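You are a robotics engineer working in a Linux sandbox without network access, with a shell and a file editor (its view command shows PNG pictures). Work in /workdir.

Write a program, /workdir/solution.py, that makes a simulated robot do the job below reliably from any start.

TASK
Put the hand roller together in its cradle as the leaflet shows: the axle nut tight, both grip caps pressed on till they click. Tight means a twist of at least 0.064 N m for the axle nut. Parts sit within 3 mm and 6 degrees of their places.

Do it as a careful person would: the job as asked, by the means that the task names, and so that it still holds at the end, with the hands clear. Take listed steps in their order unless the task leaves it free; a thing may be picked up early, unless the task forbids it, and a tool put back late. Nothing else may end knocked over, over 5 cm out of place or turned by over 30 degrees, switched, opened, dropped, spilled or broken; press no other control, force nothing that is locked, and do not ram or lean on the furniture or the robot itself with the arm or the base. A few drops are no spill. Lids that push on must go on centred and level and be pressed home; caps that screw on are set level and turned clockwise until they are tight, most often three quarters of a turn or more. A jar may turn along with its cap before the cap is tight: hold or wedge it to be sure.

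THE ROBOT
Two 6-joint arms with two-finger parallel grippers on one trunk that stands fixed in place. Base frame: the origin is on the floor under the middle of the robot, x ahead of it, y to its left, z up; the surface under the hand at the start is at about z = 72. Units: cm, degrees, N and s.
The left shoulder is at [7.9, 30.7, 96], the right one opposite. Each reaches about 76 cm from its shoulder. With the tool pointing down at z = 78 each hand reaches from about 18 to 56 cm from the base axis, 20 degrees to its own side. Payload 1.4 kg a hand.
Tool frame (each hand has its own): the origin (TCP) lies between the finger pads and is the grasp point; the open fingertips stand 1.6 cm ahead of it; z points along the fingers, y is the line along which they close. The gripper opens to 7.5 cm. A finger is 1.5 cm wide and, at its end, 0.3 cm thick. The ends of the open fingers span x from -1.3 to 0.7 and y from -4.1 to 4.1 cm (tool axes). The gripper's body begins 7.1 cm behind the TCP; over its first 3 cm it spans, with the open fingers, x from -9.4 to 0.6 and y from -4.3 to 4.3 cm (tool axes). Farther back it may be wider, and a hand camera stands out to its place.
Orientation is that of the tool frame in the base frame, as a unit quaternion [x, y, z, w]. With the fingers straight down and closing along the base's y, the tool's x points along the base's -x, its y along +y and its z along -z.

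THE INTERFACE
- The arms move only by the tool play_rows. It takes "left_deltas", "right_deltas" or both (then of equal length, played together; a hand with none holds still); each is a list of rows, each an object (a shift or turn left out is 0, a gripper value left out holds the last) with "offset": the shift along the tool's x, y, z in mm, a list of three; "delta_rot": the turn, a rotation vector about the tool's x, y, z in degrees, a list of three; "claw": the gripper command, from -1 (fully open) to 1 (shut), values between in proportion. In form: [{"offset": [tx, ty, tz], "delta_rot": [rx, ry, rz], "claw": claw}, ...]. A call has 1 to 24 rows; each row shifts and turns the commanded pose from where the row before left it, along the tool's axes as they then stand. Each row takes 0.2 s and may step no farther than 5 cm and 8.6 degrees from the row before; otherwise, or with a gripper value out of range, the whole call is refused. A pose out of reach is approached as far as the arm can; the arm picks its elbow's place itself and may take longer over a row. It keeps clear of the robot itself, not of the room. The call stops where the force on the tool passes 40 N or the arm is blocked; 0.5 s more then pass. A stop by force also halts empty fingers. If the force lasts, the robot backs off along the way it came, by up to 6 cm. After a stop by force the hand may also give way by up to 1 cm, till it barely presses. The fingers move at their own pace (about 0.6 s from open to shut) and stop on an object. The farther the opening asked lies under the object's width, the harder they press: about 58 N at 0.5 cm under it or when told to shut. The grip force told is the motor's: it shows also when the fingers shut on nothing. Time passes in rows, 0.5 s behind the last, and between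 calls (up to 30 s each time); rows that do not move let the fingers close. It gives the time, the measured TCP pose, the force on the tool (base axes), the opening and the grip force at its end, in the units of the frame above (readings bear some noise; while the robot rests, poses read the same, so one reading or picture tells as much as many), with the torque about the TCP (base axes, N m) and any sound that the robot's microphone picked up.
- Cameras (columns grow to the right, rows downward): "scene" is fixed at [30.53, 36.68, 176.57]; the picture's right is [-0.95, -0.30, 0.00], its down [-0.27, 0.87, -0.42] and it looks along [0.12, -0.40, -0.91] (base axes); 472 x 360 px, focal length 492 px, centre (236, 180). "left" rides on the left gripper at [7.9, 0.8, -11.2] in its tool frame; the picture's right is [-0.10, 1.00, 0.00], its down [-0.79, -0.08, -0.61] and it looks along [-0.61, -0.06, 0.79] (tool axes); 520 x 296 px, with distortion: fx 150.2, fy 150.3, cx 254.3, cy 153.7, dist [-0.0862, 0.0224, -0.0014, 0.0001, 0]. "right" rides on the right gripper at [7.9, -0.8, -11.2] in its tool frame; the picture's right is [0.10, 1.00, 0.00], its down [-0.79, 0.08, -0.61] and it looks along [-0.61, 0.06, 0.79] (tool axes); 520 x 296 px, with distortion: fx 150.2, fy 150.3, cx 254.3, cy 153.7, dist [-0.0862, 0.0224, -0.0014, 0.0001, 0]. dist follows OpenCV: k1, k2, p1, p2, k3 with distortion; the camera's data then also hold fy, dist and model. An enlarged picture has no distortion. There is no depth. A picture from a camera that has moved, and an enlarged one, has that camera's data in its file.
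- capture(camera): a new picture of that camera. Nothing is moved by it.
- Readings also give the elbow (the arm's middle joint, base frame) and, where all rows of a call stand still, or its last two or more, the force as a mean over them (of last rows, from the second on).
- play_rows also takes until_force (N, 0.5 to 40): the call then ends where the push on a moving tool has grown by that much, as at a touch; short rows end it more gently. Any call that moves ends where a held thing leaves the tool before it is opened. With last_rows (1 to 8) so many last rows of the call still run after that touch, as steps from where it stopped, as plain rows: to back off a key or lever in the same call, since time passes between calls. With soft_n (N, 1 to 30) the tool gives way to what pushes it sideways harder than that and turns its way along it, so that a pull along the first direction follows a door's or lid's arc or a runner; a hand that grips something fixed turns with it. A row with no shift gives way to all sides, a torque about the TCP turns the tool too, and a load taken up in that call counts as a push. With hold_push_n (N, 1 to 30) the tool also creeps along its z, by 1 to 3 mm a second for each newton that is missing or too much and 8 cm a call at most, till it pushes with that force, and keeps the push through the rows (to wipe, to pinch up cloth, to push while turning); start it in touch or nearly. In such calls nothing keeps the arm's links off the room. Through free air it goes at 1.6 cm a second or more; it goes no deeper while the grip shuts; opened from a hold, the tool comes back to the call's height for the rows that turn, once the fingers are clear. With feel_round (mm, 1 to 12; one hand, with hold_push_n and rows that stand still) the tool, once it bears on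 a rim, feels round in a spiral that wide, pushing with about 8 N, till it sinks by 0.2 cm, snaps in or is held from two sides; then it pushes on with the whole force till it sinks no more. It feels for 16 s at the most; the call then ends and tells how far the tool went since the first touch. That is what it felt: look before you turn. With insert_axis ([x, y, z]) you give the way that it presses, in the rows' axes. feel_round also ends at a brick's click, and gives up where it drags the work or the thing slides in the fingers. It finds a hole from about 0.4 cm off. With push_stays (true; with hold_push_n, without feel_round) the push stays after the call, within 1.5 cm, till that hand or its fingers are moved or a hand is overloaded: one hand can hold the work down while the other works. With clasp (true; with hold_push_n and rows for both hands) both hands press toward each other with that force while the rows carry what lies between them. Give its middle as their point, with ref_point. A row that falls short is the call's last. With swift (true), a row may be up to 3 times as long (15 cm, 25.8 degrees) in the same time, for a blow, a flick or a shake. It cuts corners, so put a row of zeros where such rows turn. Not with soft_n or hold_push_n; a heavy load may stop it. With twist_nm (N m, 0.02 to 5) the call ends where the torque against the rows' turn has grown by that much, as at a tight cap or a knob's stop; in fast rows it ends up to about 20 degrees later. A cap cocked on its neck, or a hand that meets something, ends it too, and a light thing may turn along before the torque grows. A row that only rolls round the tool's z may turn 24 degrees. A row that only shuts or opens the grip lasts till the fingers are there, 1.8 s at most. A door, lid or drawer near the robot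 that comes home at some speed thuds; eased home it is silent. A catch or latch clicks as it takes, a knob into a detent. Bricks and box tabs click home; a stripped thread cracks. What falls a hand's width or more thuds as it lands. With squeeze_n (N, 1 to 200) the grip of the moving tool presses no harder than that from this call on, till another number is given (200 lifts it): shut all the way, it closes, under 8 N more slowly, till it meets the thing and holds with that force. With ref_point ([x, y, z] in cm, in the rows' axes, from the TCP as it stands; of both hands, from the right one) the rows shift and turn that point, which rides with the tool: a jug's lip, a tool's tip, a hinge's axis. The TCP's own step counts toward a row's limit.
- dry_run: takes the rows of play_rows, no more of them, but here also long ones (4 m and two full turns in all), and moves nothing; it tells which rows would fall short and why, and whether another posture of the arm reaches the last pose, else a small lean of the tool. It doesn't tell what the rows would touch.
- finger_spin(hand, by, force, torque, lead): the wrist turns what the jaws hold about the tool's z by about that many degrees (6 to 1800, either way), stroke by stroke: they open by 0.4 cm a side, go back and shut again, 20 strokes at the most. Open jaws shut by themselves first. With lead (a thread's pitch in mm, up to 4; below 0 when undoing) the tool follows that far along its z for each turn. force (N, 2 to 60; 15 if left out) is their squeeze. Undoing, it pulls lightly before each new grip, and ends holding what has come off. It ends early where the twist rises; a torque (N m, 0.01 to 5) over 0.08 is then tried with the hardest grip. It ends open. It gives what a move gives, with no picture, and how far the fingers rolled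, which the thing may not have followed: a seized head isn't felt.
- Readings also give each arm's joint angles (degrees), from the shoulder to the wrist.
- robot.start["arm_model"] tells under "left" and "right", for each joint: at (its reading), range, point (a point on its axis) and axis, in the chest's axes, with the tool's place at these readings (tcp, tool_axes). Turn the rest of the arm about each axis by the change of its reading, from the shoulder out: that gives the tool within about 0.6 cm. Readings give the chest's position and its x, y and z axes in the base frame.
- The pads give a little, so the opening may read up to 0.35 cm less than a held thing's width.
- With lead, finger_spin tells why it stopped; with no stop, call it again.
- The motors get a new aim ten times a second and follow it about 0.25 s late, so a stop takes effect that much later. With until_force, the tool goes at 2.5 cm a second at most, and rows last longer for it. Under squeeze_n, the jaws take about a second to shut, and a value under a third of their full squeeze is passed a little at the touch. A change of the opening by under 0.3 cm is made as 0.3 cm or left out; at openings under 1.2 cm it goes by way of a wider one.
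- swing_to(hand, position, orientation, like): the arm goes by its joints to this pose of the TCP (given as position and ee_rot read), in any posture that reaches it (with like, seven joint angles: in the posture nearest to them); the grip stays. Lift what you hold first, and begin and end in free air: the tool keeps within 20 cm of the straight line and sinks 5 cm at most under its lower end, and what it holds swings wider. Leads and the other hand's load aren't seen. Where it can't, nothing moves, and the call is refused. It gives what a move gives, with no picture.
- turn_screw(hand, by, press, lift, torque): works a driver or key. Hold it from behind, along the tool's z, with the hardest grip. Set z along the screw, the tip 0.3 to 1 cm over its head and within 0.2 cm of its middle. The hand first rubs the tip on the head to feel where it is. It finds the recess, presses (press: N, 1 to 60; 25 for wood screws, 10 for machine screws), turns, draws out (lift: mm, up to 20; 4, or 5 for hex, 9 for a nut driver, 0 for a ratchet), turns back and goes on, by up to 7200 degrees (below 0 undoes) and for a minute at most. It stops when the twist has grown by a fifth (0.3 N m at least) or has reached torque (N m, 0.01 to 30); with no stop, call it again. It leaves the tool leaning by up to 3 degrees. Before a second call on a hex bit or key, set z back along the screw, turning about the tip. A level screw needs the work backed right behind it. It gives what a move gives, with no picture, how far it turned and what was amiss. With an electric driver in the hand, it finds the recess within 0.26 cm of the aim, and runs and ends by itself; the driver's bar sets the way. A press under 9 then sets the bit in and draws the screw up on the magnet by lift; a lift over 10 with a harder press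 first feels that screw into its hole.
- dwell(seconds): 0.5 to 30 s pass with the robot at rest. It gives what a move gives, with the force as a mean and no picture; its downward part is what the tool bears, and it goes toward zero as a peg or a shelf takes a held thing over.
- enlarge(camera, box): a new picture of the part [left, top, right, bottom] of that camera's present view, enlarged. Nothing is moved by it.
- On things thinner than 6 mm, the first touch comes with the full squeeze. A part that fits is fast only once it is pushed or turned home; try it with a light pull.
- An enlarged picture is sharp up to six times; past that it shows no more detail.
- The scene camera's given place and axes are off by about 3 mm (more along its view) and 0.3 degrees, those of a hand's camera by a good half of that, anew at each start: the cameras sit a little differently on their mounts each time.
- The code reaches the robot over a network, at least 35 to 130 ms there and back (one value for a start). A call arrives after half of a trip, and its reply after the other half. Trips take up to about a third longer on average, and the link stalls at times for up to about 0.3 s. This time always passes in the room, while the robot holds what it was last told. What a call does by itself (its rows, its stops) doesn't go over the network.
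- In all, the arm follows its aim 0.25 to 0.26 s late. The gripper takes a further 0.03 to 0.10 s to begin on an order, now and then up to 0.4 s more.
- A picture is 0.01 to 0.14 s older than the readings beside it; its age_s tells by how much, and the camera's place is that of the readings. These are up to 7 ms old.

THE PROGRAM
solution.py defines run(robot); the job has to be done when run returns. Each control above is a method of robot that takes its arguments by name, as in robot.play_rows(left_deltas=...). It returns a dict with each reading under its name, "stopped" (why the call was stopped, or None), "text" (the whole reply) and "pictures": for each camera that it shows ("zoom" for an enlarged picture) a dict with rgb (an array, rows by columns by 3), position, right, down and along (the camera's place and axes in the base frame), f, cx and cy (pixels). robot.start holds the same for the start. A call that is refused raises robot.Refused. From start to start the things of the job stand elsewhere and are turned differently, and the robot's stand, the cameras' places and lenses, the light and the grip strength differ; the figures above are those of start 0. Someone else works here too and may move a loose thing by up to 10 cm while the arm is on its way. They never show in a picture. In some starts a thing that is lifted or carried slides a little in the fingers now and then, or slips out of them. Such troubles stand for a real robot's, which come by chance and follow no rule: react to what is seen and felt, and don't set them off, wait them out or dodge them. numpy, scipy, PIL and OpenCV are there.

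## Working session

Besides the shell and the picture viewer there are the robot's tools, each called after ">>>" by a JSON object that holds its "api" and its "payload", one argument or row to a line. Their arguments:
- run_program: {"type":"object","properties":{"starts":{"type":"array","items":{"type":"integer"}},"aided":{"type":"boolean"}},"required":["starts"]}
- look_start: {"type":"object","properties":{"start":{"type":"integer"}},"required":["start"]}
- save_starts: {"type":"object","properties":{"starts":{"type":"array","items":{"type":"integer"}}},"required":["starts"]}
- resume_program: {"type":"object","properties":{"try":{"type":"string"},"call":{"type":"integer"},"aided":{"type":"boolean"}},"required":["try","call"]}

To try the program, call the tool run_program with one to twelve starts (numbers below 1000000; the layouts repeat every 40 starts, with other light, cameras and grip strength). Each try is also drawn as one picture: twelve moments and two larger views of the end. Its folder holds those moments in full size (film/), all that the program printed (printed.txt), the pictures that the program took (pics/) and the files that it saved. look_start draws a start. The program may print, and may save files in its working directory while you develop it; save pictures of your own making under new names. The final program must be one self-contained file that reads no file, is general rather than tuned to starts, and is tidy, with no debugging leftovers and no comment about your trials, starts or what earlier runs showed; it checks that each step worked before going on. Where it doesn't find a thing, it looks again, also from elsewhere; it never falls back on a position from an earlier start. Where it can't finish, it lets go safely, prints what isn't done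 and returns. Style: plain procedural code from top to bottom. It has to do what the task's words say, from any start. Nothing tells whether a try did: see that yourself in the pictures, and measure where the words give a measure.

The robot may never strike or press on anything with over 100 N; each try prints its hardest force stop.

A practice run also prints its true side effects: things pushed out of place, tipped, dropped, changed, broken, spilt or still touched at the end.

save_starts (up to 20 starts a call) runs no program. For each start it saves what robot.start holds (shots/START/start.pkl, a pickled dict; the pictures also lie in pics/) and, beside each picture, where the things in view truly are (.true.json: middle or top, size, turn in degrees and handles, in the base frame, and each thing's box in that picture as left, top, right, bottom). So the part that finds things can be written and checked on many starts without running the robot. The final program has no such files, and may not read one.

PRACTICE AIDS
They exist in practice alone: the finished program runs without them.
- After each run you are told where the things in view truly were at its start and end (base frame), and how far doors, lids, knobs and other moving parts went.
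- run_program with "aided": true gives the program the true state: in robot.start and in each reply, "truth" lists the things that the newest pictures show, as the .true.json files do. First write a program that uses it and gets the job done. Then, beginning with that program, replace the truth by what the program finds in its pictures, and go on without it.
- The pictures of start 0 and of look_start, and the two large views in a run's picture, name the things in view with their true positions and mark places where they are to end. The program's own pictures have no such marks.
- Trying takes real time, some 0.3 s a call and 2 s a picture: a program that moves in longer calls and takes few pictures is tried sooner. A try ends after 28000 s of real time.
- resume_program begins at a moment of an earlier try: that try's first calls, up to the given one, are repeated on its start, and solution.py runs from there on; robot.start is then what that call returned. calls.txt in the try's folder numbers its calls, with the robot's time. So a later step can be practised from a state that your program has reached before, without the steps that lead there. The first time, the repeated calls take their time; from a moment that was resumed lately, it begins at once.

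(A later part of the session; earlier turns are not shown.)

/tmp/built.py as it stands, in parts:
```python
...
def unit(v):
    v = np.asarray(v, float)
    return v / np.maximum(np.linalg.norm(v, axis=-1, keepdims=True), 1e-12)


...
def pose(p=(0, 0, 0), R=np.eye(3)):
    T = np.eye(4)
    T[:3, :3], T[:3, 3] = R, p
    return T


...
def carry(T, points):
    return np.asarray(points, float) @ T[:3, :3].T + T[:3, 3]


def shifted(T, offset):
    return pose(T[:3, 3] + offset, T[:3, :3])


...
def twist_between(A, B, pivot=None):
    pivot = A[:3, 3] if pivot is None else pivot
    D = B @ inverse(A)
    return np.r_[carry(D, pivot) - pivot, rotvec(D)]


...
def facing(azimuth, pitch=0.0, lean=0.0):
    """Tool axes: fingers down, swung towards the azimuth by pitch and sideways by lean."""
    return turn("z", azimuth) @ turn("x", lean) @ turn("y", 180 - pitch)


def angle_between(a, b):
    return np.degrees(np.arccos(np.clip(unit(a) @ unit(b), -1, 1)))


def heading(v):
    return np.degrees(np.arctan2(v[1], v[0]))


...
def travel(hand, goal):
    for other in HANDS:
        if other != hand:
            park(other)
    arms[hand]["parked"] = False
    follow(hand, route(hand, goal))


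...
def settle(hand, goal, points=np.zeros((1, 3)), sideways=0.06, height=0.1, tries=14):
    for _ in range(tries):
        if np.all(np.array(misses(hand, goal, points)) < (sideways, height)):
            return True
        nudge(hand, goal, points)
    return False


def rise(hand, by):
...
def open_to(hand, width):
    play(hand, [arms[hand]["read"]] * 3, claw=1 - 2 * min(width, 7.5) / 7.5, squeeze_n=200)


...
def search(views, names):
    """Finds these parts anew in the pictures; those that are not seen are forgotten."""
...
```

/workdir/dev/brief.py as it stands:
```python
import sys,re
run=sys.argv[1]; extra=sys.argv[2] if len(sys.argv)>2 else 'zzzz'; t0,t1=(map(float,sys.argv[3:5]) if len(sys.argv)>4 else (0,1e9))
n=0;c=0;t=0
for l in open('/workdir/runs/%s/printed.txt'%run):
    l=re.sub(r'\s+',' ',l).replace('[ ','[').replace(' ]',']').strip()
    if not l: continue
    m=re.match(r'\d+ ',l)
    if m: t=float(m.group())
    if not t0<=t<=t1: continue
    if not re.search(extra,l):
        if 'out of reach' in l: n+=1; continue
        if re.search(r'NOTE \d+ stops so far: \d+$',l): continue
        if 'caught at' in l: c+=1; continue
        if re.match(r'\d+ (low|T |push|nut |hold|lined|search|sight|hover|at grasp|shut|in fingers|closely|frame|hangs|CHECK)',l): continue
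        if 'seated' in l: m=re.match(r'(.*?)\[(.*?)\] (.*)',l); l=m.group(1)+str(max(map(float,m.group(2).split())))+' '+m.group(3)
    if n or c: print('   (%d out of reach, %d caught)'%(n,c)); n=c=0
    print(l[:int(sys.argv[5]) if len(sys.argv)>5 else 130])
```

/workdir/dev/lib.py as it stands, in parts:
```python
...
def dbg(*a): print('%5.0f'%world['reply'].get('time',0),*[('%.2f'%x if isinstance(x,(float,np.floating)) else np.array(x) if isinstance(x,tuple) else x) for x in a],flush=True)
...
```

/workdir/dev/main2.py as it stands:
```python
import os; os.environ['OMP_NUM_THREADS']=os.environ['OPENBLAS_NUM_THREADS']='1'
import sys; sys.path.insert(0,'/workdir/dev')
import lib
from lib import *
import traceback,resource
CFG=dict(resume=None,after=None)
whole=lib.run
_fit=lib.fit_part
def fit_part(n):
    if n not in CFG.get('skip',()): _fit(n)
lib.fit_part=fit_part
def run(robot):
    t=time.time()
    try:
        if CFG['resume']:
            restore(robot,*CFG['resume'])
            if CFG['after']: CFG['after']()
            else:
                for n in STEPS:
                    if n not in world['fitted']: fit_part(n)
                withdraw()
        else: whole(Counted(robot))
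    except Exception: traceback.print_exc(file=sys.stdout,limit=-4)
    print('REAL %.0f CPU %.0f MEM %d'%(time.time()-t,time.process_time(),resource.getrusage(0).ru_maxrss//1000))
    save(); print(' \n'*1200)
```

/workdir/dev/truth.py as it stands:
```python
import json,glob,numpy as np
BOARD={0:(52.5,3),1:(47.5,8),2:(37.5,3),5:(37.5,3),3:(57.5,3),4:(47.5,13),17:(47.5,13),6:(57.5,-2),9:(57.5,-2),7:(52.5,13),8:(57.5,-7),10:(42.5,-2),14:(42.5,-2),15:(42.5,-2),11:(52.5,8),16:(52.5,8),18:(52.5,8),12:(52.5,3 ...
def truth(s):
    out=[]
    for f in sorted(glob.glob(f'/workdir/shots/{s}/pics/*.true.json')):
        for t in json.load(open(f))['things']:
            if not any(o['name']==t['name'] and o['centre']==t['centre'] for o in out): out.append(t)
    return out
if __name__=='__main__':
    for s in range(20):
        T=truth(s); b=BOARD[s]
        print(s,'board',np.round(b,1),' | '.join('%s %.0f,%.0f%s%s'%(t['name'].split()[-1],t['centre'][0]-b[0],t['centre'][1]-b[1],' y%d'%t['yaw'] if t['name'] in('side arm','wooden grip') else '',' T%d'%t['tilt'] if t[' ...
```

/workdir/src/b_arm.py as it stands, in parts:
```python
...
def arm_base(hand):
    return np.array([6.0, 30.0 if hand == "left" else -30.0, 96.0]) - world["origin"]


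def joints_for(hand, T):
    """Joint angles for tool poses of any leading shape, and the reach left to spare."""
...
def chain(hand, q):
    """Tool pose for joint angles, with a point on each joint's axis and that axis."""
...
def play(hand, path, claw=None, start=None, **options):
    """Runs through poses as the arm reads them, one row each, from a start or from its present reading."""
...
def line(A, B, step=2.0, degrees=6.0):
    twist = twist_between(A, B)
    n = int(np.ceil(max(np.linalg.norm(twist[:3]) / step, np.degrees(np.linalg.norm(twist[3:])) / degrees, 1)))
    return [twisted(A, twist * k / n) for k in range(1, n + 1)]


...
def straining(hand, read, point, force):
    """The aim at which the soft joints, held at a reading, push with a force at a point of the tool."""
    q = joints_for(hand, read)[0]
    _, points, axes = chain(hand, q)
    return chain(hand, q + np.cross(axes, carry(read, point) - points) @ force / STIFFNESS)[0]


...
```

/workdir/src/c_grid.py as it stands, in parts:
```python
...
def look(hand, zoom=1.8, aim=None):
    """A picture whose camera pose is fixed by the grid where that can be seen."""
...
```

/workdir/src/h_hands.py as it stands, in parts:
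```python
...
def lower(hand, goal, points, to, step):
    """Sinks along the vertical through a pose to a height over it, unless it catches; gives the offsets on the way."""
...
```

View /workdir/pics/a.png

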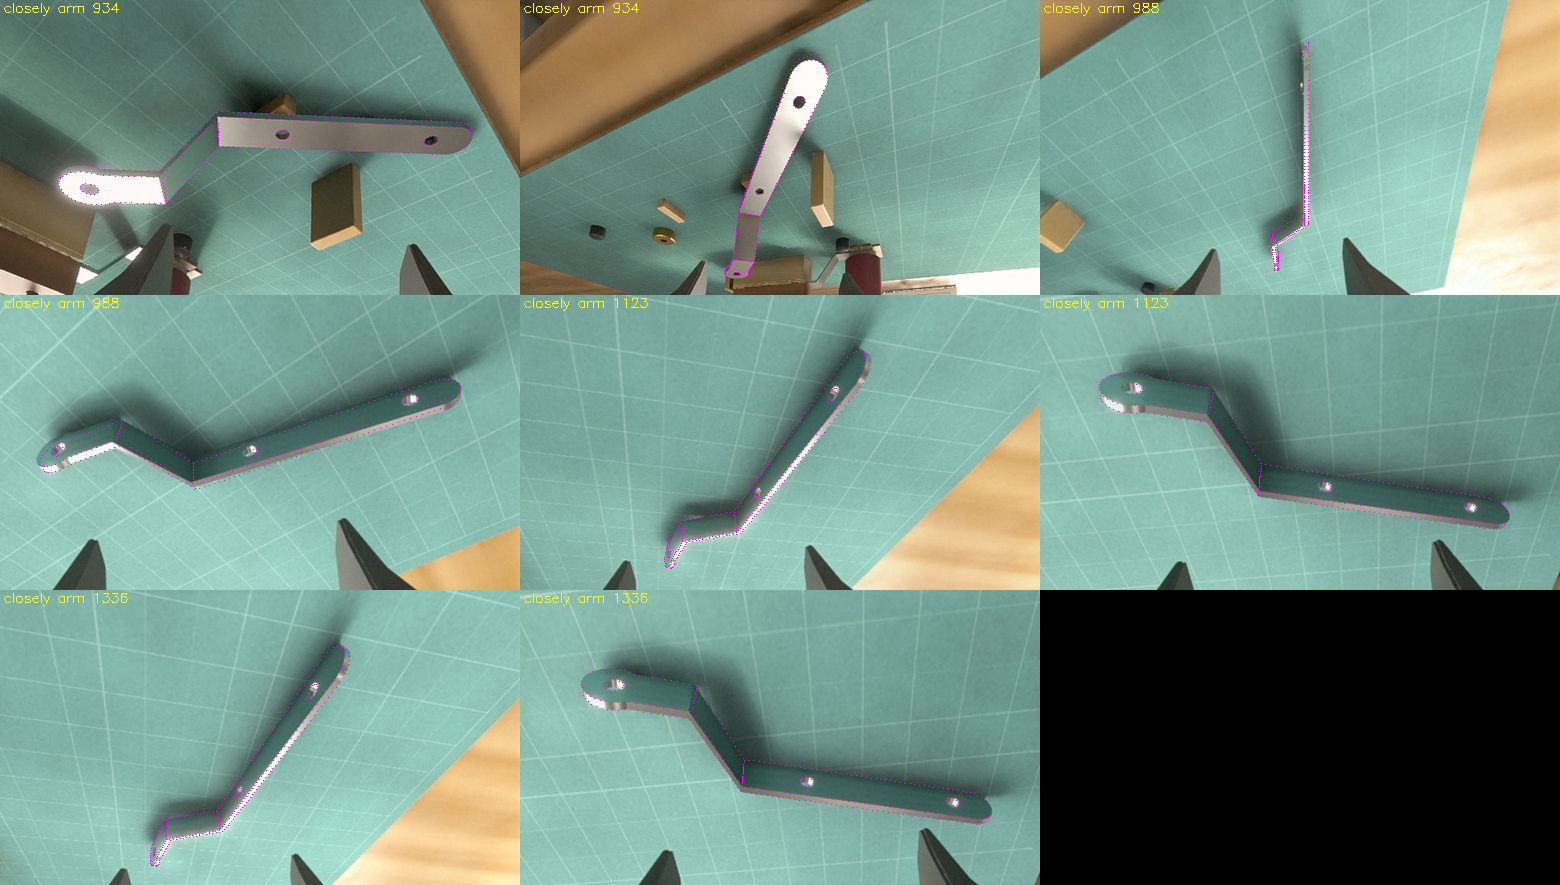

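```bash
cd /workdir/dev; for r in 036_start3 036_start8 036_start9; do echo == $r; python3 brief.py $r 'closely arm|T side|CHECKPOINT arm' | awk '/CHECKPOINT arm/{f=1} f' | awk '{ if ($2=="T") {a[NR]=$0; p2=p1; p1=$0; t=1} else { if (t && $2=="closely") {print p2; print p1}; t=0; print $0} }' | head -40; done
```

```text
== 036_start3
1276 CHECKPOINT arm 1150
1285 closely arm 0.84 [-15.12 -2.52 0.03] tilt 0.1 yaw 94.0 -> [-15.12 -2.52 0.] tilt 0.0 yaw 94.0
1285 PLAN arm False left -8.05 [-0. -0. -1.] [0.87 -0. -0.5] [-10.53 7.3 1.38]
1329 T side arm [-11.61 15.24 1.7] 92.00 58
1330 T side arm [-12.41 15.34 1.] 91.00 86
1341 closely arm 0.59 [-10.67 7.32 0.86] tilt 86.1 yaw 90.5 -> [-10.67 7.32 0.86] tilt 86.1 yaw 90.5
1341 PLAN arm True left -1.30 [-0.07 0. -1.] [1. -0. -0.01] [5.51 5.92 6.78]
   (0 out of reach, 1 caught)
   (0 out of reach, 1 caught)
   (0 out of reach, 1 caught)
   (0 out of reach, 1 caught)
   (0 out of reach, 1 caught)
   (0 out of reach, 1 caught)
   (0 out of reach, 1 caught)
   (0 out of reach, 1 caught)
   (0 out of reach, 1 caught)
   (0 out of reach, 1 caught)
   (0 out of reach, 1 caught)
   (0 out of reach, 1 caught)
   (0 out of reach, 1 caught)
   (0 out of reach, 1 caught)
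Trying again: the arm does not go on
1621 CHECKPOINT arm 1540
Trying again: there is no room to put the arm down
1624 CHECKPOINT arm 1542
Trying again: there is no room to put the arm down
1627 CHECKPOINT arm 1544
Trying again: there is no room to put the arm down
1630 CHECKPOINT arm 1546
Trying again: there is no room to put the arm down
1633 CHECKPOINT arm 1548
Trying again: there is no room to put the arm down
1636 CHECKPOINT arm 1550
Trying again: there is no room to put the arm down
Giving up: the arm could not be fitted
While taking the hands away: there is no room to put the arm down
1655 NOTE 1560 heard: thud
Not done: arm, nut, near cap, far cap
REAL 2053 CPU 128 MEM 352
== 036_start8
962 CHECKPOINT arm 818
969 closely arm 0.81 [-14.98 -1.62 1.47] tilt 5.4 yaw 13.5 -> [-14.98 -1.62 1.47] tilt 5.4 yaw 13.5
969 PLAN arm False right -8.27 [0.03 0.03 -1.] [0.68 0.54 -0.5] [1.12 19.07 1.38]
1002 T side arm [-3.11 25.41 1.8] 118.00 45
1003 T side arm [-1.81 26.11 1.7] 118.00 0
1024 closely arm 0.26 [1.21 18.71 1.28] tilt 81.1 yaw 117.7 -> [1.21 18.71 1.28] tilt 81.1 yaw 117.7
1034 closely arm 0.91 [1.69 18.98 0.03] tilt 0.4 yaw 118.1 -> [1.68 18.98 0.] tilt 0.0 yaw 118.1
1034 PLAN arm False left -8.81 [0.18 -0.34 -0.92] [0.58 0.67 -0.46] [3.82 24.43 1.38]
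1068 T side arm [-3.61 25.51 1.7] 165.00 55
1069 T side arm [-3.81 24.71 1.] 164.00 86
1078 closely arm 0.20 [3.96 24.37 1.43] tilt 95.5 yaw 164.2 -> [3.96 24.37 1.43] tilt 95.5 yaw 164.2
1091 closely arm 0.57 [3.93 23.9 0.91] tilt 86.2 yaw 164.2 -> [3.93 23.9 0.91] tilt 86.2 yaw 164.2
1091 PLAN arm True left -1.31 [-0.02 -0.06 -1.] [1. -0. 0.] [5.52 5.96 6.68]
   (0 out of reach, 1 caught)
   (0 out of reach, 1 caught)
   (0 out of reach, 1 caught)
   (0 out of reach, 1 caught)
   (0 out of reach, 1 caught)
   (0 out of reach, 1 caught)
   (0 out of reach, 1 caught)
   (0 out of reach, 1 caught)
   (0 out of reach, 1 caught)
   (0 out of reach, 1 caught)
   (0 out of reach, 1 caught)
   (0 out of reach, 1 caught)
   (0 out of reach, 1 caught)
   (0 out of reach, 1 caught)
Trying again: the arm does not go on
1224 CHECKPOINT arm 1074
1243 T side arm [-2.61 24.61 3.9] -163.00 36
1245 T side arm [-3.51 24.51 1.] -158.00 86
1256 closely arm 0.03 [3.51 25.03 0.] tilt 1.1 yaw -180.0 -> [3.5 25. 0.] tilt 0.0 yaw -180.0
1269 closely arm 0.52 [2.89 28.7 0.92] tilt 86.4 yaw -158.0 -> [2.89 28.7 0.92] tilt 86.4 yaw -158.0
1269 PLAN arm True left -1.53 [-0.1 -0.11 -0.99] [0.99 -0.13 0.] [5.52 5.96 6.68]
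   (0 out of reach, 1 caught)
   (0 out of reach, 1 caught)
   (0 out of reach, 1 caught)
   (0 out of reach, 1 caught)
   (0 out of reach, 1 caught)
   (0 out of reach, 1 caught)
== 036_start9
768 CHECKPOINT arm 788
775 closely arm 0.87 [-1.72 5.88 -0.39] tilt 4.7 yaw -110.2 -> [-1.72 5.88 -0.39] tilt 4.7 yaw -110.2
775 PLAN arm False right -13.16 [0.26 0.7 -0.67] [0.21 0.77 -0.61] [-10.01 22.44 0.]
827 T side arm [-11.81 14.93 1.7] -105.00 0
828 T side arm [-11.71 15.03 1.7] -105.00 0
841 closely arm 0.86 [-9.72 22.33 0.02] tilt 0.3 yaw -105.3 -> [-9.72 22.33 0.] tilt 0.0 yaw -105.3
841 PLAN arm False left -8.11 [0. 0. -1.] [0.84 -0.22 -0.5] [-4.57 17.18 1.38]
885 T side arm [-3.91 25.02 1.6] 75.00 61
886 T side arm [-4.71 25.32 1.] 73.00 86
898 closely arm -0.03 [-4.59 17.32 1.76] tilt 99.7 yaw 73.1 -> [-4.59 17.32 1.76] tilt 99.7 yaw 73.1
913 closely arm 0.61 [-5.39 17.29 0.92] tilt 86.3 yaw 73.2 -> [-5.39 17.29 0.92] tilt 86.3 yaw 73.2
913 PLAN arm True left -1.36 [-0.06 0.02 -1.] [1. -0.01 0.01] [5.52 5.93 6.68]
   (0 out of reach, 1 caught)
   (0 out of reach, 1 caught)
   (0 out of reach, 1 caught)
   (0 out of reach, 1 caught)
   (0 out of reach, 1 caught)
   (0 out of reach, 1 caught)
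   (0 out of reach, 1 caught)
   (0 out of reach, 1 caught)
   (0 out of reach, 1 caught)
   (0 out of reach, 1 caught)
   (0 out of reach, 1 caught)
   (0 out of reach, 1 caught)
   (0 out of reach, 1 caught)
   (0 out of reach, 1 caught)
Trying again: the arm does not go on
1197 CHECKPOINT arm 1237
1229 T side arm [4.69 -22.98 1.7] -131.00 0
1229 T side arm [5.59 -23.27 1.7] -135.00 0
1233 closely arm -0.32 [6.07 -16.19 -0.2] tilt 8.0 yaw -148.7 -> [6.07 -16.19 -0.2] tilt 8.0 yaw -148.7
1308 closely arm 0.88 [11.02 -17.91 0.02] tilt 0.2 yaw -134.8 -> [11.02 -17.92 0.] tilt 0.0 yaw -134.8
1308 PLAN arm False right -13.70 [0.56 0.56 -0.61] [0.21 0.77 -0.61] [-10.01 22.44 0.]
1345 T side arm [-11.81 14.82 1.9] -105.00 0
1346 T side arm [-11.81 14.82 1.8] -105.00 0
1357 closely arm 0.71 [-9.94 22.18 0.12] tilt 0.3 yaw -105.6 -> [-9.94 22.19 -0.] tilt 0.0 yaw -105.6
1357 PLAN arm False left -8.33 [0. -0. -1.] [0.84 -0.22 -0.5] [-4.57 17.18 1.38]
1409 T side arm [-4.01 25.02 1.6] 75.00 61
1410 T side arm [-4.61 25.23 1.] 74.00 86
1421 closely arm 0.32 [-4.84 17.34 2.4] tilt 116.1 yaw 74.2 -> [-4.84 17.34 2.4] tilt 116.1 yaw 74.2
```

```bash
cd /workdir/dev; python3 brief.py 036_start8 'push|lined|T nylon|T roller fr' 640 905 140 | head -90
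```

```text
652 seated upper bush 0.91 [-0.02 0.05 0.6]
652 PRESS upper bush right [0.61 0.35 -0.71] 10
662 lined up [0.06 0.]
671 T nylon bush [5.59 6.31 8.5] 78.00 177
671 push 4.00 [-2.2 -1.2 4.1] [0.34 0.67 -2.09 -0.02 -0.12 -0.15]
674 T nylon bush [5.59 6.31 8.5] 79.00 175
674 push 8.00 [0.8 -0.5 9.3] [-0.45 0.73 -4.27 0.34 -0.08 -0.4]
689 seated upper bush 0.91 [-0.06 -0.01 0.57]
689 PRESS upper bush right [0.61 0.35 -0.71] 18
704 lined up [0.06 0.04]
711 push 4.00 [0.1 0.6 3.9] [0.74 -0.42 -4.79 -0.07 -0.13 -0.05]
714 push 8.00 [-1.6 -0.3 6.1] [2.64 0.98 -6.81 0.33 -0.54 -0.04]
717 NOTE 574 stopped in row 12 (right hand): the arm was blocked (hand on something outside); the commanded pose is now the measured one
717 T nylon bush [5.59 6.31 8.5] 80.00 175
717 push 12.00 [-0.4 -1. -1.] [9.93 4.57 0.52 1.14 -2.49 -0.14]
728 seated upper bush 0.88 [-0.06 -0.02 0.55]
728 PRESS upper bush right [0.61 0.35 -0.71] 28
738 lined up [0.04 0.13]
748 push 4.00 [2.3 0.5 5.6] [3.01 0.29 -1.66 0.5 -0.76 -0.23]
750 push 8.00 [1.1 0.9 8.1] [3.82 1.74 -2.91 0.92 -0.88 0.06]
754 NOTE 609 stopped in row 10 (right hand): the arm was blocked (hand on something outside); the commanded pose is now the measured one
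754 push 12.00 [-1.2 -1.2 -1.1] [9.61 8.53 4.8 2.21 -3.07 0.59]
765 seated upper bush 0.9 [-0.07 -0.01 0.55]
Trying again: the upper bush is not down on its seat
775 seated upper bush 0.91 [-0.07 -0.01 0.54]
782 seated upper bush 0.91 [-0.07 -0.01 0.55]
782 PRESS upper bush right [0.61 0.35 -0.71] 10
792 lined up [0.06 0.17]
803 push 4.00 [2.3 1. 5.3] [2.28 0.46 -1.46 0.65 -0.71 -0.04]
806 T nylon bush [5.69 6.31 8.5] 80.00 174
806 push 8.00 [6.7 2.9 7.4] [1.16 2.65 -2.57 0.61 -0.61 -0.03]
820 seated upper bush 0.9 [-0.07 -0.02 0.55]
820 PRESS upper bush right [0.61 0.35 -0.71] 18
829 lined up [0.05 0.06]
839 push 4.00 [7. 4.2 3.6] [0.08 -0.21 -0.79 0.43 0.13 -0.16]
841 push 8.00 [-1. 0.4 6.9] [3.22 2.54 -2.71 0.97 -0.87 -0.03]
844 T nylon bush [5.69 6.31 8.5] 79.00 174
844 push 12.00 [-1.6 -1.3 8.8] [3.23 5.19 -5.05 1.36 -1.05 0.39]
847 NOTE 708 stopped in row 13 (right hand): the arm was blocked; the commanded pose is now the measured one
847 T nylon bush [5.59 6.31 1.1] -90.00 0
847 T nylon bush [5.59 6.31 8.4] 78.00 175
847 push 16.00 [-1.6 -0.8 -1.1] [11.92 10.05 4.88 2.84 -3.9 0.41]
859 seated upper bush 0.91 [-0.05 -0.03 0.45]
859 PRESS upper bush right [0.61 0.35 -0.71] 28
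874 lined up [0.05 0.22]
880 T nylon bush [5.59 6.31 1.] -90.00 0
884 push 4.00 [0.8 -0.1 4.7] [2.67 0.77 -2.49 0.14 -0.75 0.23]
887 T nylon bush [5.59 6.31 8.3] 78.00 175
887 push 8.00 [-0.3 0.6 7.9] [2.49 0.22 -4.29 0.16 -0.71 -0.14]
890 T nylon bush [5.69 6.31 8.3] 79.00 175
890 push 12.00 [-3.7 -1.4 11.4] [2.02 0.53 -6.73 0.23 -0.42 -0.21]
894 NOTE 751 stopped in row 14 (right hand): the arm was blocked (hand on something outside); the commanded pose is now the measured one
894 T nylon bush [5.69 6.41 7.9] 80.00 180
894 push 16.00 [-4.5 -2.2 -0.7] [8.01 1.96 -0.39 1.16 -2.38 -0.23]
905 seated upper bush 0.95 [0.02 0.04 0.02]
```

```bash
cd /workdir/dev; python3 brief.py 035_start8 'push' 1490 1700 150 | head -50; grep -h -B2 "was blocked" ../runs/03[456]*/printed.txt | grep -A0 -E "blocked" | sed 's/  */ /g' | cut -c1-110 | wc -l;  for r in ../runs/03[456]*; do echo $r $(grep -c "was blocked" $r/printed.txt) $(grep -c "PRESS" $r/printed.txt); done
```

```text
1490 seated nut 0.69 [0.05 0.01 0.08]
1499 PLAN near cap True right -1.42 [0.6 -0.11 -0.79] [0.6 0.11 -0.79] [5.48 -1.88 6.03]
1544 seated near cap 0.88 [0.02 -0. 0.17]
1544 PRESS near cap right [0.57 0.21 -0.79] 24
1564 push 4.00 [-0.2 -0.3 6.2] [-0.47 -0.02 -1.74 -0.43 0.27 -0.02]
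1566 push 8.00 [0.3 0.1 10.4] [-0.55 -0.88 -3.43 -0.26 0.2 -0.09]
1569 push 12.00 [0.9 1.1 9.7] [5.39 1.96 -9.77 0.31 -1.04 -0.19]
1572 NOTE 1308 heard: snap | stopped in row 9 (right hand): the arm was blocked (hand on something outside); the commanded pose is now the measured on
1572 push 16.00 [-3.2 -1.2 0.4] [19.83 6.07 -7.54 1.48 -4.97 -0.17]
1582 seated near cap 0.88 [-0.01 -0.02 0.07]
1590 PLAN far cap True right -1.42 [0.6 0.13 -0.79] [0.58 0.21 -0.79] [5.45 -8.66 6.01]
1637 seated far cap 0.83 [-0.03 -0.05 0.17]
1637 PRESS far cap right [0.49 0.09 -0.87] 24
1656 push 4.00 [-5. -1.9 5.5] [-0.66 0.01 -1.69 0.02 -0.14 0.01]
1659 NOTE 1401 heard: snap
1659 push 8.00 [-3.3 -0.8 9.1] [-2.4 -0.29 -4.65 0.01 0.7 0.03]
1672 seated far cap 0.72 [0.13 -0.03 0.04]
The roller is together, its nut tight and both caps clicked on.
REAL 3097 CPU 85 MEM 352
23
../runs/034_start0 1 4
../runs/034_start1 0 4
../runs/034_start10 0 4
../runs/034_start14 0 2
../runs/034_start3 0 2
../runs/034_start7 0 3
../runs/035_start11 0 4
../runs/035_start13 1 5
../runs/035_start14 0 4
../runs/035_start17 0 4
../runs/035_start3 1 2
../runs/035_start6 0 1
../runs/035_start8 2 4
../runs/035_start9 1 2
../runs/036_start3 1 2
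../runs/036_start6 0 2
../runs/036_start8 4 6
../runs/036_start9 1 2
```

```bash
cd /workdir/dev; for r in ../runs/03[456]*; do echo $(basename $r) $(grep -E "seated upper bush" $r/printed.txt | sed 's/.*\] *\[/[/' | awk '{print $NF}' | tr -d ']' | tr '\n' ' ') "|" $(grep -E "PRESS upper" $r/printed.txt | head -1 | cut -c22-); done; cd ..; for r in 035_start14 035_start17 035_start11 035_start13; do echo == $r; python3 dev/brief.py $r | grep -vE "seated|NOTE|PLAN .* True" | cut -c1-90; done
```

```text
034_start0 0.58 -0.01 | h left [ 0.43 -0.25 -0.87] 8
034_start1 0.48 0.01 | h left [ 0. 0. -1.] 8
034_start10 0.44 -0.02 | h left [ 0. 0. -1.] 8
034_start14 0.55 0.36 -0.02 | h left [-0. -0. -1.] 8
034_start3 0.44 0.26 0.01 | h left [ 0.57 -0.21 -0.79] 8
034_start7 0.58 0.01 | h left [ 0.38 -0.07 -0.92] 8
035_start11 0.35 0.26 0.01 | h left [ 0.36 -0.13 -0.92] 10
035_start13 0.58 0.53 0.34 0.02 | h left [ 0.29 -0.25 -0.92] 10
035_start14 0.46 0.33 -0.01 | h left [-0. -0. -1.] 10
035_start17 0.51 0.31 0.01 | h left [ 0. 0. -1.] 10
035_start3 0.46 0.18 -0.01 | h left [ 0.57 -0.21 -0.79] 10
035_start6 0.56 0.06 | h left [ 0.57 -0.21 -0.79] 10
035_start8 0.59 0.54 | h right [ 0.61 0.35 -0.71] 10
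035_start9 0.61 0.38 -0.01 | h left [ 0.53 -0.3 -0.79] 10
036_start3 0.61 0.57 0.01 | h left [ 0.57 -0.21 -0.79] 10
036_start6 0.33 | h left [ 0.53 -0.3 -0.79] 10
036_start8 0.57 0.55 0.55 0.54 0.55 0.55 0.45 0.02 | h right [ 0.61 0.35 -0.71] 10
036_start9 0.48 0.41 -0.01 | h left [ 0.53 -0.3 -0.79] 10
== 035_start14
17 boot [42.42 -2.07 72.6]
   (0 out of reach, 1 caught)
   (0 out of reach, 3 caught)
Trying again: the sleeve has shifted too far in the fingers
   (0 out of reach, 4 caught)
Trying again: the sleeve has shifted too far in the fingers
   (0 out of reach, 3 caught)
Trying again: the upper bush has shifted too far in the fingers
   (0 out of reach, 1 caught)
755 PRESS upper bush left [-0. -0. -1.] 10
793 PRESS upper bush left [-0. -0. -1.] 18
1045 NUT left 7.50 40 -100 0.71
1598 PRESS near cap right [0. -0. -1.] 24
1646 PLAN far cap False right -16.08 [-0.13 -0.22 -0.97] [0.35 0.61 -0.71] [-8.26 14.55 1.
1694 PLAN far cap False left -16.04 [-0.22 0.14 -0.97] [0.35 -0.61 -0.71] [-12.26 -14.55 1
1753 PLAN far cap False right -8.99 [-0.13 0.22 -0.97] [0.61 0.35 -0.71] [-4.26 -5.15 0.35
1854 PRESS far cap right [0. -0. -1.] 24
The roller is together, its nut tight and both caps clicked on.
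REAL 3336 CPU 141 MEM 361
== 035_start17
18 boot [47.35 12.85 72.6]
   (0 out of reach, 2 caught)
Trying again: the sleeve has slipped out of the fingers
   (0 out of reach, 1 caught)
529 PRESS upper bush left [0. 0. -1.] 10
572 PRESS upper bush left [0. 0. -1.] 18
   (0 out of reach, 1 caught)
886 NUT left 7.50 60 -80 0.66
1497 PRESS near cap left [-0. -0. -1.] 24
1544 PLAN far cap False right -10.16 [0.26 -0. -0.97] [0.61 0.35 -0.71] [-12.26 -25.15 0.3
1667 PRESS far cap left [0. 0. -1.] 24
The roller is together, its nut tight and both caps clicked on.
REAL 2420 CPU 104 MEM 357
== 035_start11
18 boot [52.51 7.92 72.6]
   (0 out of reach, 10 caught)
   (0 out of reach, 1 caught)
Trying again: the upper bush has shifted too far in the fingers
684 PRESS upper bush left [0.36 -0.13 -0.92] 10
726 PRESS upper bush left [0.36 -0.13 -0.92] 18
   (0 out of reach, 1 caught)
914 PLAN arm False left -23.14 [0.29 0.18 -0.94] [0.34 -0.06 -0.94] [-8.24 8.35 1.1]
954 PLAN arm False left -13.26 [0.72 -0.12 -0.68] [0.55 -0.3 -0.78] [-14.42 -22.68 0.23]
Trying again: the arm has shifted too far in the fingers
1149 PLAN nut False right -4.06 [0. 0. -1.] [0. 0. -1.] [-12. -15. 1.]
Trying again: the right hand did not get there (stopped in row 7 (right hand): the held th
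1251 PLAN nut False right -4.03 [0. -0. -1.] [0. 0. -1.] [-12. -25. 0.]
1358 NUT left 30.00 50 -80 0.65
   (0 out of reach, 2 caught)
1915 PRESS near cap left [0.47 -0.17 -0.87] 24
   (0 out of reach, 4 caught)
2098 PRESS far cap right [0.43 0.25 -0.87] 24
The roller is together, its nut tight and both caps clicked on.
REAL 3625 CPU 130 MEM 376
== 035_start13
21 boot [47.06 -7.16 72.6]
   (0 out of reach, 2 caught)
   (0 out of reach, 5 caught)
   (0 out of reach, 5 caught)
614 PRESS upper bush left [0.29 -0.25 -0.92] 10
653 PRESS upper bush left [0.29 -0.25 -0.92] 18
695 PRESS upper bush left [0.29 -0.25 -0.92] 28
963 NUT left 30.00 25 -95 0.63
1628 PRESS near cap right [0.36 0.13 -0.92] 24
1745 PRESS far cap right [-0. 0. -1.] 24
The roller is together, its nut tight and both caps clicked on.
REAL 3461 CPU 82 MEM 352
```

```bash
cd /workdir/dev; cat > presses.py <<'EOF'
import sys,re,glob
for pat in sys.argv[1:]:
  for r in sorted(glob.glob('/workdir/runs/%s*'%pat)):
    cur=None; out=[]
    for l in open(r+'/printed.txt'):
        l=re.sub(r'\s+',' ',l).replace('[ ','[').strip()
        if 'PRESS' in l: cur=[l.split('PRESS ')[1][:45],'']; out.append(cur)
        elif cur and 'push' in l:
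            m=re.search(r'push (\S+) \[(.*?)\]',l); 
            if m: cur[1]+=' %.0f:%.0f'%(float(m.group(1)),float(m.group(2).split()[2]))
        elif cur and 'NOTE' in l:
            cur[1]+=' SNAP'*('snap' in l)+' BLOCK'*('blocked' in l)
        elif cur and 'seated' in l: cur[1]+=' -> '+l.split()[-1].strip(']'); cur=None
    print(r.split('/')[-1])
    for a,b in out: print('    ',a,b)
EOF
python3 presses.py 034_start0 034_start1 034_start7 035_start1 035_start3 035_start9 036_start3 036_start9; grep -h -m3 -A3 "was blocked" ../runs/036_start8/calls.txt | cut -c1-300 | head; sed -n 570,575p ../runs/036_start8/calls.txt | cut -c1-300
```

```text
034_start0
     upper bush left [0.43 -0.25 -0.87] 8  4:6 8:11 -> 
     upper bush left [0.43 -0.25 -0.87] 16  4:5 8:9 12:14 16:17 -> -0.01
     near cap left [0.43 -0.25 -0.87] 24  4:5 8:9 12:14 SNAP BLOCK 16:-0 -> 0.01
     far cap right [0.43 0.25 -0.87] 24  4:8 8:12 SNAP 12:13 -> 0.09
034_start1
     upper bush left [0. 0. -1.] 8  4:6 8:8 -> 0.48
     upper bush left [0. 0. -1.] 16  4:5 8:10 12:13 16:16 -> 0.01
     near cap left [0. 0. -1.] 24  4:7 8:10 12:13 SNAP 16:17 -> 0.02
     far cap left [0.33 -0.19 -0.92] 24  4:5 8:10 12:13 SNAP 16:18 -> 0.11
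034_start10
     upper bush left [0. 0. -1.] 8  4:6 8:10 -> 0.44
     upper bush left [0. 0. -1.] 16  4:5 8:10 12:14 16:16 -> -0.02
     near cap right [-0. 0. -1.] 24  4:7 8:10 SNAP 12:14 -> -0.02
     far cap right [0. 0. -1.] 24  4:8 8:11 12:14 SNAP 16:18 -> 0.17
034_start14
     upper bush left [-0. -0. -1.] 8  4:5 8:9 -> 0.36
     upper bush left [-0. -0. -1.] 16  4:5 8:10 12:12 16:16 -> -0.02
034_start7
     upper bush left [0.38 -0.07 -0.92] 8  4:6 8:8 -> 0.01
     near cap left [0.36 -0.13 -0.92] 24  4:6 8:10 SNAP 12:13 -> 0.05
     far cap left [0.43 -0.25 -0.87] 24  4:7 8:10 12:13 SNAP 16:19 -> 0.01
035_start11
     upper bush left [0.36 -0.13 -0.92] 10  4:4 8:9 -> 0.26
     upper bush left [0.36 -0.13 -0.92] 18  4:5 8:9 12:12 16:16 -> 0.01
     near cap left [0.47 -0.17 -0.87] 24  4:6 8:11 12:14 SNAP 16:18 -> 0.06
     far cap right [0.43 0.25 -0.87] 24  4:5 8:8 12:12 SNAP 16:16 -> 0.08
035_start13
     upper bush left [0.29 -0.25 -0.92] 10  4:8 8:9 -> 0.53
     upper bush left [0.29 -0.25 -0.92] 18  4:6 8:10 12:13 16:14 -> 0.34
     upper bush left [0.29 -0.25 -0.92] 28  4:6 8:9 12:14 16:18 20:21 24:24 BLOCK 28:1 -> 0.02
     near cap right [0.36 0.13 -0.92] 24  4:6 8:11 SNAP 12:16 -> 0.01
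     far cap right [-0. 0. -1.] 24  4:7 8:12 SNAP 12:14 -> 0.06
035_start14
     upper bush left [-0. -0. -1.] 10  4:6 8:10 -> 0.33
     upper bush left [-0. -0. -1.] 18  4:7 8:10 12:14 16:17 -> -0.01
     near cap right [0. -0. -1.] 24  4:6 8:10 12:13 SNAP 16:17 -> 0.01
     far cap right [0. -0. -1.] 24  4:7 8:11 12:14 SNAP 16:18 -> 0.11
035_start17
     upper bush left [0. 0. -1.] 10  4:6 8:12 -> 0.31
     upper bush left [0. 0. -1.] 18  4:6 8:10 12:12 16:16 -> 0.01
     near cap left [-0. -0. -1.] 24  4:7 8:10 SNAP 12:15 -> 0.02
     far cap left [0. 0. -1.] 24  4:6 8:10 SNAP 12:14 -> 0.11
035_start3
     upper bush left [0.57 -0.21 -0.79] 10  4:4 8:9 -> 0.18
     upper bush left [0.57 -0.21 -0.79] 18  4:5 8:9 12:14 BLOCK 16:-2 -> -0.01
035_start9
     upper bush left [0.53 -0.3 -0.79] 10  4:6 8:10 -> 0.38
     upper bush left [0.57 -0.21 -0.79] 18  4:4 8:8 12:13 BLOCK 16:-0 -> -0.01
036_start3
     upper bush left [0.57 -0.21 -0.79] 10  4:6 8:9 -> 0.57
     upper bush left [0.57 -0.21 -0.79] 18  4:5 8:9 12:12 BLOCK 16:-2 -> 0.01
036_start9
     upper bush left [0.53 -0.3 -0.79] 10  4:6 8:9 -> 0.41
     upper bush left [0.57 -0.21 -0.79] 18  4:5 8:10 12:12 BLOCK 16:-1 -> -0.01
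570 707.1 s play_rows
571 707.9 s play_rows
572 710.7 s play_rows
573 713.6 s play_rows
574 717.1 s play_rows
575 718.5 s play_rows
```

```bash
cd /workdir/dev; cat > t_block.py <<'EOF'
from sim import *
import re,glob
rows=[]
for r in sorted(glob.glob('/workdir/runs/03[456]*')):
    s=int(r.split('start')[1]); world['origin']=np.r_[BOARD[s],72.6]; cur=None
    for l in open(r+'/printed.txt'):
        l=re.sub(r'\s+',' ',l).replace('[ ','[').strip()
        m=re.search(r'PRESS (.*) (left|right) \[(.*?)\]',l)
        if m:
            z=np.array(m.group(3).split(),float); place={'upper bush':[5.5,6,9],'near cap':[5.5,-1.8,7.1],'far cap':[5.5,-8.6,7.1]}.get(m.group(1))
            if place is None: cur=None; continue
            pitch=angle_between(z,-UP)
            if pitch<3: cur=None; continue
            R=facing(heading(z),pitch); T=pose(np.array(place)-R@[.5,0,1.6],R); h=m.group(2); q=joints_for(h,T)[0]; _,P,A=chain(h,q)
            cur=dict(r=r[-11:],h=h,T=T,q=q,dq=np.cross(A,np.array(place)-P)@-UP/STIFFNESS,ok=0,blk=None,pitch=pitch); rows.append(cur)
        elif cur:
            m=re.search(r'stopped in row (\d+).*blocked',l)
            if m: cur['blk']=int(m.group(1))
            m=re.search(r'push (\S+)',l)
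            if m and not cur['blk']: cur['ok']=float(m.group(1))
            if 'seated' in l: cur=None
for c in rows:
    f=c['ok']
    if f<12 and not c['blk']: continue
    A=chain(c['h'],c['q']+c['dq']*f)[0]; B=chain(c['h'],c['q']+c['dq']*(f+4))[0]; n=len(line(A,B,.4,2))
    g=f+4*min(c['blk']/n,1) if c['blk'] else f
    E=chain(c['h'],c['q']+c['dq']*g)[0]; t=twist_between(c['T'],E)
    print(c['r'],'p%.0f'%c['pitch'],'BLK' if c['blk'] else '   ','%.1f'%g,c['blk'],n,np.degrees(c['dq']*g).round(1),'%.1f cm %.1f deg'%(np.linalg.norm(t[:3]),np.degrees(np.linalg.norm(t[3:]))))
EOF
python3 t_block.py
```

```text
/034_start0 p30     16.0 None 6 [ 0.   6.2  3.4  5.1  0.6 -0. ] 14.8 cm 14.7 deg
/034_start0 p30 BLK 16.0 10 7 [ 0.   6.6  3.4  5.2  0.1 -0. ] 15.5 cm 15.2 deg
/034_start0 p30     12.0 None 7 [ 0.   4.8  2.5  3.9 -0.3  0. ] 11.3 cm 11.2 deg
/034_start1 p22     16.0 None 6 [ 0.   6.2  3.1  3.2 -0.1  0. ] 20.3 cm 12.5 deg
/034_start3 p38     16.0 None 8 [0.  6.7 3.7 7.2 0.  0. ] 13.7 cm 17.6 deg
/034_start7 p23     12.0 None 6 [ 0.   4.6  2.3  2.4 -0.  -0. ] 19.0 cm 9.3 deg
/034_start7 p30     16.0 None 7 [0.  6.4 3.4 5.2 0.3 0. ] 22.1 cm 15.0 deg
035_start11 p23     16.0 None 6 [0.  6.  3.1 3.2 0.1 0. ] 16.3 cm 12.3 deg
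035_start11 p30     16.0 None 7 [ 0.   6.3  3.4  5.2 -0.3  0. ] 18.2 cm 14.9 deg
035_start11 p30     16.0 None 7 [ 0.   6.6  3.4  5.2 -0.1 -0. ] 15.1 cm 15.2 deg
035_start13 p23     16.0 None 6 [0.  6.2 3.1 3.2 0.3 0. ] 15.8 cm 12.6 deg
035_start13 p23 BLK 28.0 7 6 [ 0.  10.9  5.4  5.6  0.5  0. ] 20.9 cm 22.0 deg
035_start13 p23     12.0 None 5 [ 0.   4.3  2.2  2.4  0.1 -0. ] 15.5 cm 8.9 deg
/035_start3 p38 BLK 16.0 12 8 [0.  6.7 3.7 7.2 0.  0. ] 13.7 cm 17.6 deg
/035_start8 p45 BLK 12.0 13 9 [ 0.   5.3  3.   6.7 -0.3  0. ] 12.5 cm 15.0 deg
/035_start8 p38 BLK 16.0 9 8 [ 0.   6.7  3.7  7.2  0.  -0. ] 13.8 cm 17.6 deg
/035_start9 p38 BLK 16.0 9 8 [ 0.   6.9  3.7  7.2 -0.4  0. ] 12.1 cm 17.9 deg
/036_start3 p38 BLK 16.0 12 8 [0.  6.7 3.7 7.2 0.  0. ] 13.7 cm 17.6 deg
/036_start6 p38     16.0 None 8 [0.  6.9 3.8 7.2 0.5 0. ] 12.1 cm 17.9 deg
/036_start8 p45 BLK 12.0 12 9 [ 0.   5.3  3.   6.7 -0.3  0. ] 12.5 cm 15.0 deg
/036_start8 p45 BLK 12.0 10 9 [ 0.   5.3  3.   6.7 -0.3  0. ] 12.5 cm 15.0 deg
/036_start8 p45 BLK 16.0 13 9 [ 0.   7.1  4.   8.9 -0.4  0. ] 15.6 cm 20.0 deg
/036_start8 p45 BLK 16.0 14 9 [ 0.   7.1  4.   8.9 -0.4  0. ] 15.6 cm 20.0 deg
/036_start9 p38 BLK 16.0 11 8 [ 0.   6.9  3.7  7.2 -0.4  0. ] 12.1 cm 17.9 deg
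```

```bash
cd /workdir/dev; grep -n "BOARD" truth.py | head -3; sed -i "s/world\['origin'\]=np.r_\[BOARD\[s\],72.6\]; cur=None/cur=None/; s/^        m=re.search(r'PRESS/        if ' boot ' in l: world['origin']=np.array(re.search(r'\\\\[(.*?)\\\\]',l).group(1).split(),float)\n&/" t_block.py; python3 t_block.py; grep -h "was blocked" ../runs/0*/printed.txt | sed 's/.*the arm was/the arm was/' | cut -c1-100 | sort | uniq -c
```

```text
2:BOARD={0:(52.5,3),1:(47.5,8),2:(37.5,3),5:(37.5,3),3:(57.5,3),4:(47.5,13),17:(47.5,13),6:(57.5,-2),9:(57.5,-2),7:(52.5,13),8:(57.5,-7),10:(42.5,-2),14:(42.5,-2),15:(42.5,-2),11:(52.5,8),16:(52.5,8),18:(52.5,8),12:(52.5,3),19:(52.5,3),13:(47.5,-7)}
11:        T=truth(s); b=BOARD[s]
/034_start0 p30     16.0 None 6 [0.  6.2 3.4 5.1 0.6 0. ] 14.8 cm 14.7 deg
/034_start0 p30 BLK 16.0 10 7 [ 0.   6.6  3.4  5.2  0.1 -0. ] 15.6 cm 15.2 deg
/034_start0 p30     12.0 None 7 [ 0.   4.8  2.5  3.9 -0.3 -0. ] 11.4 cm 11.2 deg
/034_start1 p22     16.0 None 6 [ 0.   6.2  3.1  3.2 -0.1  0. ] 20.4 cm 12.5 deg
/034_start3 p38     16.0 None 8 [ 0.   6.7  3.7  7.2 -0.   0. ] 13.7 cm 17.6 deg
/034_start7 p23     12.0 None 6 [ 0.   4.6  2.3  2.4 -0.   0. ] 19.3 cm 9.3 deg
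/034_start7 p30     16.0 None 7 [0.  6.4 3.4 5.2 0.3 0. ] 22.3 cm 14.9 deg
035_start11 p23     16.0 None 6 [ 0.   6.   3.1  3.2  0.1 -0. ] 16.3 cm 12.3 deg
035_start11 p30     16.0 None 7 [ 0.   6.3  3.4  5.2 -0.3  0. ] 18.2 cm 14.9 deg
035_start11 p30     16.0 None 7 [ 0.   6.6  3.4  5.2 -0.1 -0. ] 15.1 cm 15.2 deg
035_start13 p23     16.0 None 6 [ 0.   6.2  3.1  3.2  0.3 -0. ] 16.2 cm 12.5 deg
035_start13 p23 BLK 28.0 7 6 [ 0.  10.8  5.4  5.7  0.5 -0. ] 21.2 cm 21.9 deg
035_start13 p23     12.0 None 5 [ 0.   4.2  2.2  2.4  0.1 -0. ] 15.9 cm 8.9 deg
/035_start3 p38 BLK 16.0 12 8 [ 0.   6.7  3.7  7.2 -0.   0. ] 13.6 cm 17.6 deg
/035_start8 p45 BLK 12.0 13 9 [ 0.   5.3  3.   6.7 -0.3  0. ] 12.6 cm 14.9 deg
/035_start8 p38 BLK 16.0 9 8 [ 0.   6.7  3.7  7.2  0.  -0. ] 13.9 cm 17.6 deg
/035_start9 p38 BLK 16.0 9 8 [ 0.   6.9  3.7  7.2 -0.5  0. ] 12.1 cm 17.9 deg
/036_start3 p38 BLK 16.0 12 8 [ 0.   6.7  3.7  7.2 -0.  -0. ] 13.6 cm 17.6 deg
/036_start6 p38     16.0 None 8 [ 0.   6.9  3.7  7.2  0.5 -0. ] 12.2 cm 17.9 deg
/036_start8 p45 BLK 12.0 12 9 [ 0.   5.3  3.   6.7 -0.3 -0. ] 12.6 cm 14.9 deg
/036_start8 p45 BLK 12.0 10 9 [ 0.   5.3  3.   6.7 -0.3 -0. ] 12.6 cm 14.9 deg
/036_start8 p45 BLK 16.0 13 9 [ 0.   7.1  4.   8.9 -0.4 -0. ] 15.7 cm 19.9 deg
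/036_start8 p45 BLK 16.0 14 9 [ 0.   7.1  4.   8.9 -0.4 -0. ] 15.7 cm 19.9 deg
/036_start9 p38 BLK 16.0 11 8 [ 0.   7.   3.8  7.2 -0.5  0. ] 12.1 cm 17.9 deg
     11 the arm was blocked (hand on something outside); the commanded pose is now the measured one
      1 the arm was blocked; the commanded pose is now the measured one
      1 the arm was blocked; the commanded pose is now the measured one)
```

```bash
cd /workdir; cat > solution.py <<'EOF'
import sys; sys.path.insert(0,'/workdir/dev')
from main2 import *
def test():
    place=carry(things['frame']['T'],[11.2,0,3.4]); hand='right'; tip=np.array([.5,0,1.6]); R=facing(22,42); goal=pose(place-R@tip,R)
    travel(hand,shifted(goal,6*UP)); open_to(hand,0)
    def trial(tag,stages,step,still,**kw):
        look(hand,1.6,place); lower(hand,goal,tip[None],0.7,0.6); settle(hand,shifted(goal,.5*UP),tip[None],.1,.15); lower(hand,goal,tip[None],-1,0.2)
        rest=aim=arms[hand]['read']; out,trim=unit((rest[:3,3]-arm_base(hand))*[1,1,0]),np.zeros(3)
        for k,force in enumerate(stages):
            last,aim=aim,straining(hand,rest,tip,trim-force*UP); fin=k==len(stages)-1
            rows=line(last,aim,step if fin else .6,7 if fin else 2)+[aim]*(still if fin else 2)
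            opts={a:(force*.74 if a=='hold_push_n' else b) for a,b in kw.items()} if fin else {}
            try: reply=play(hand,rows,start=last,**opts)
            except world['robot'].Refused as e: dbg('REF',e); aim=last; break
            felt=arms[hand]['force']; t=twist_between(arms[hand]['read'],aim)
            dbg('TEST',tag,force,len(rows),felt,twist_between(rest,arms[hand]['read'],carry(rest,tip))*[10,10,10,57,57,57],np.linalg.norm(t[:3]),np.linalg.norm(t[3:])*57.3)
            if reply['stopped']: break
            trim+=0.5*(felt@out)*out
        if not reply['stopped']: play(hand,line(aim,rest,1.5,5),start=aim)
        rise(hand,2)
    trial('fine',[4,8,10,12,14,16,18,20],.4,2)
    trial('nostill',[4,8,16],.4,0)
    trial('fast20',[4,8,20],2.5,0)
    trial('fast20still',[4,8,20],2.5,6)
    trial('slow24',[4,8,24],.8,0)
    trial('hold',[4,8,20],1.0,2,hold_push_n=1)
    trial('until',[4,8,20],1.0,2,until_force=40)
CFG.update(resume=('036_start8',62),after=test)
EOF
```

```text
(no output)
```

>>> {"api": "resume_program", "payload": {
  "try": "036_start8",
  "call": 62
}}

```text
start 8: the program ran to its end; ended at 284 s after 165 calls; force stops 0; side effects: none; picture: runs/037_start8/film.png
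truly, at the start (base frame, cm): nylon bush middle [59.6, -21.6, 73.3], turned -117.0 degrees; roller core middle [55.2, 27.2, 76.1], turned -179.0 degrees; rubber sleeve middle [55.9, 11.3, 76.1], turned 177.0 degrees; wooden grip middle [45.1, -21.9, 73.7], turned -30.0 degrees; side arm middle [50.1, -6.8, 75.1], turned 13.0 degrees; axle nut middle [40.4, 8.2, 72.9], turned -49.0 degrees; grip cap middle [49.2, -38.9, 73.2], turned 65.0 degrees; grip cap middle [54.1, -17.5, 73.2], turned -165.0 degrees; project board middle [57.5, -7.0, 74.3], turned -90.0 degrees; roller frame middle [63.0, -8.7, 77.7], turned -90.0 degrees
truly, at the end (base frame, cm): nylon bush middle [59.6, -21.6, 73.3], turned -117.0 degrees; roller core middle [55.2, 27.2, 76.1], turned -179.0 degrees; rubber sleeve middle [55.9, 11.3, 76.1], turned 177.0 degrees; nylon bush middle [61.0, 17.0, 73.3], turned 90.0 degrees; wooden grip middle [45.1, -21.9, 73.7], turned -30.0 degrees; side arm middle [50.2, -6.8, 75.1], turned 13.0 degrees; axle nut middle [40.4, 8.2, 72.9], turned -49.0 degrees; grip cap middle [49.2, -38.9, 73.2], turned 65.0 degrees; grip cap middle [54.1, -17.5, 73.2], turned -165.0 degrees; roller frame middle [63.0, -8.7, 77.7], turned -90.0 degrees; project board middle [57.5, -7.0, 74.3], turned -90.0 degrees; hand roller leaflet middle [89.9, -14.9, 85.3], turned -78.0 degrees
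il 20 12 [-4.  -0.9 -0.1] [ 6.39  2.8   3.33  1.43 -1.96  0.22] 17.59 28.25
REAL 253 CPU 2 MEM 115
```

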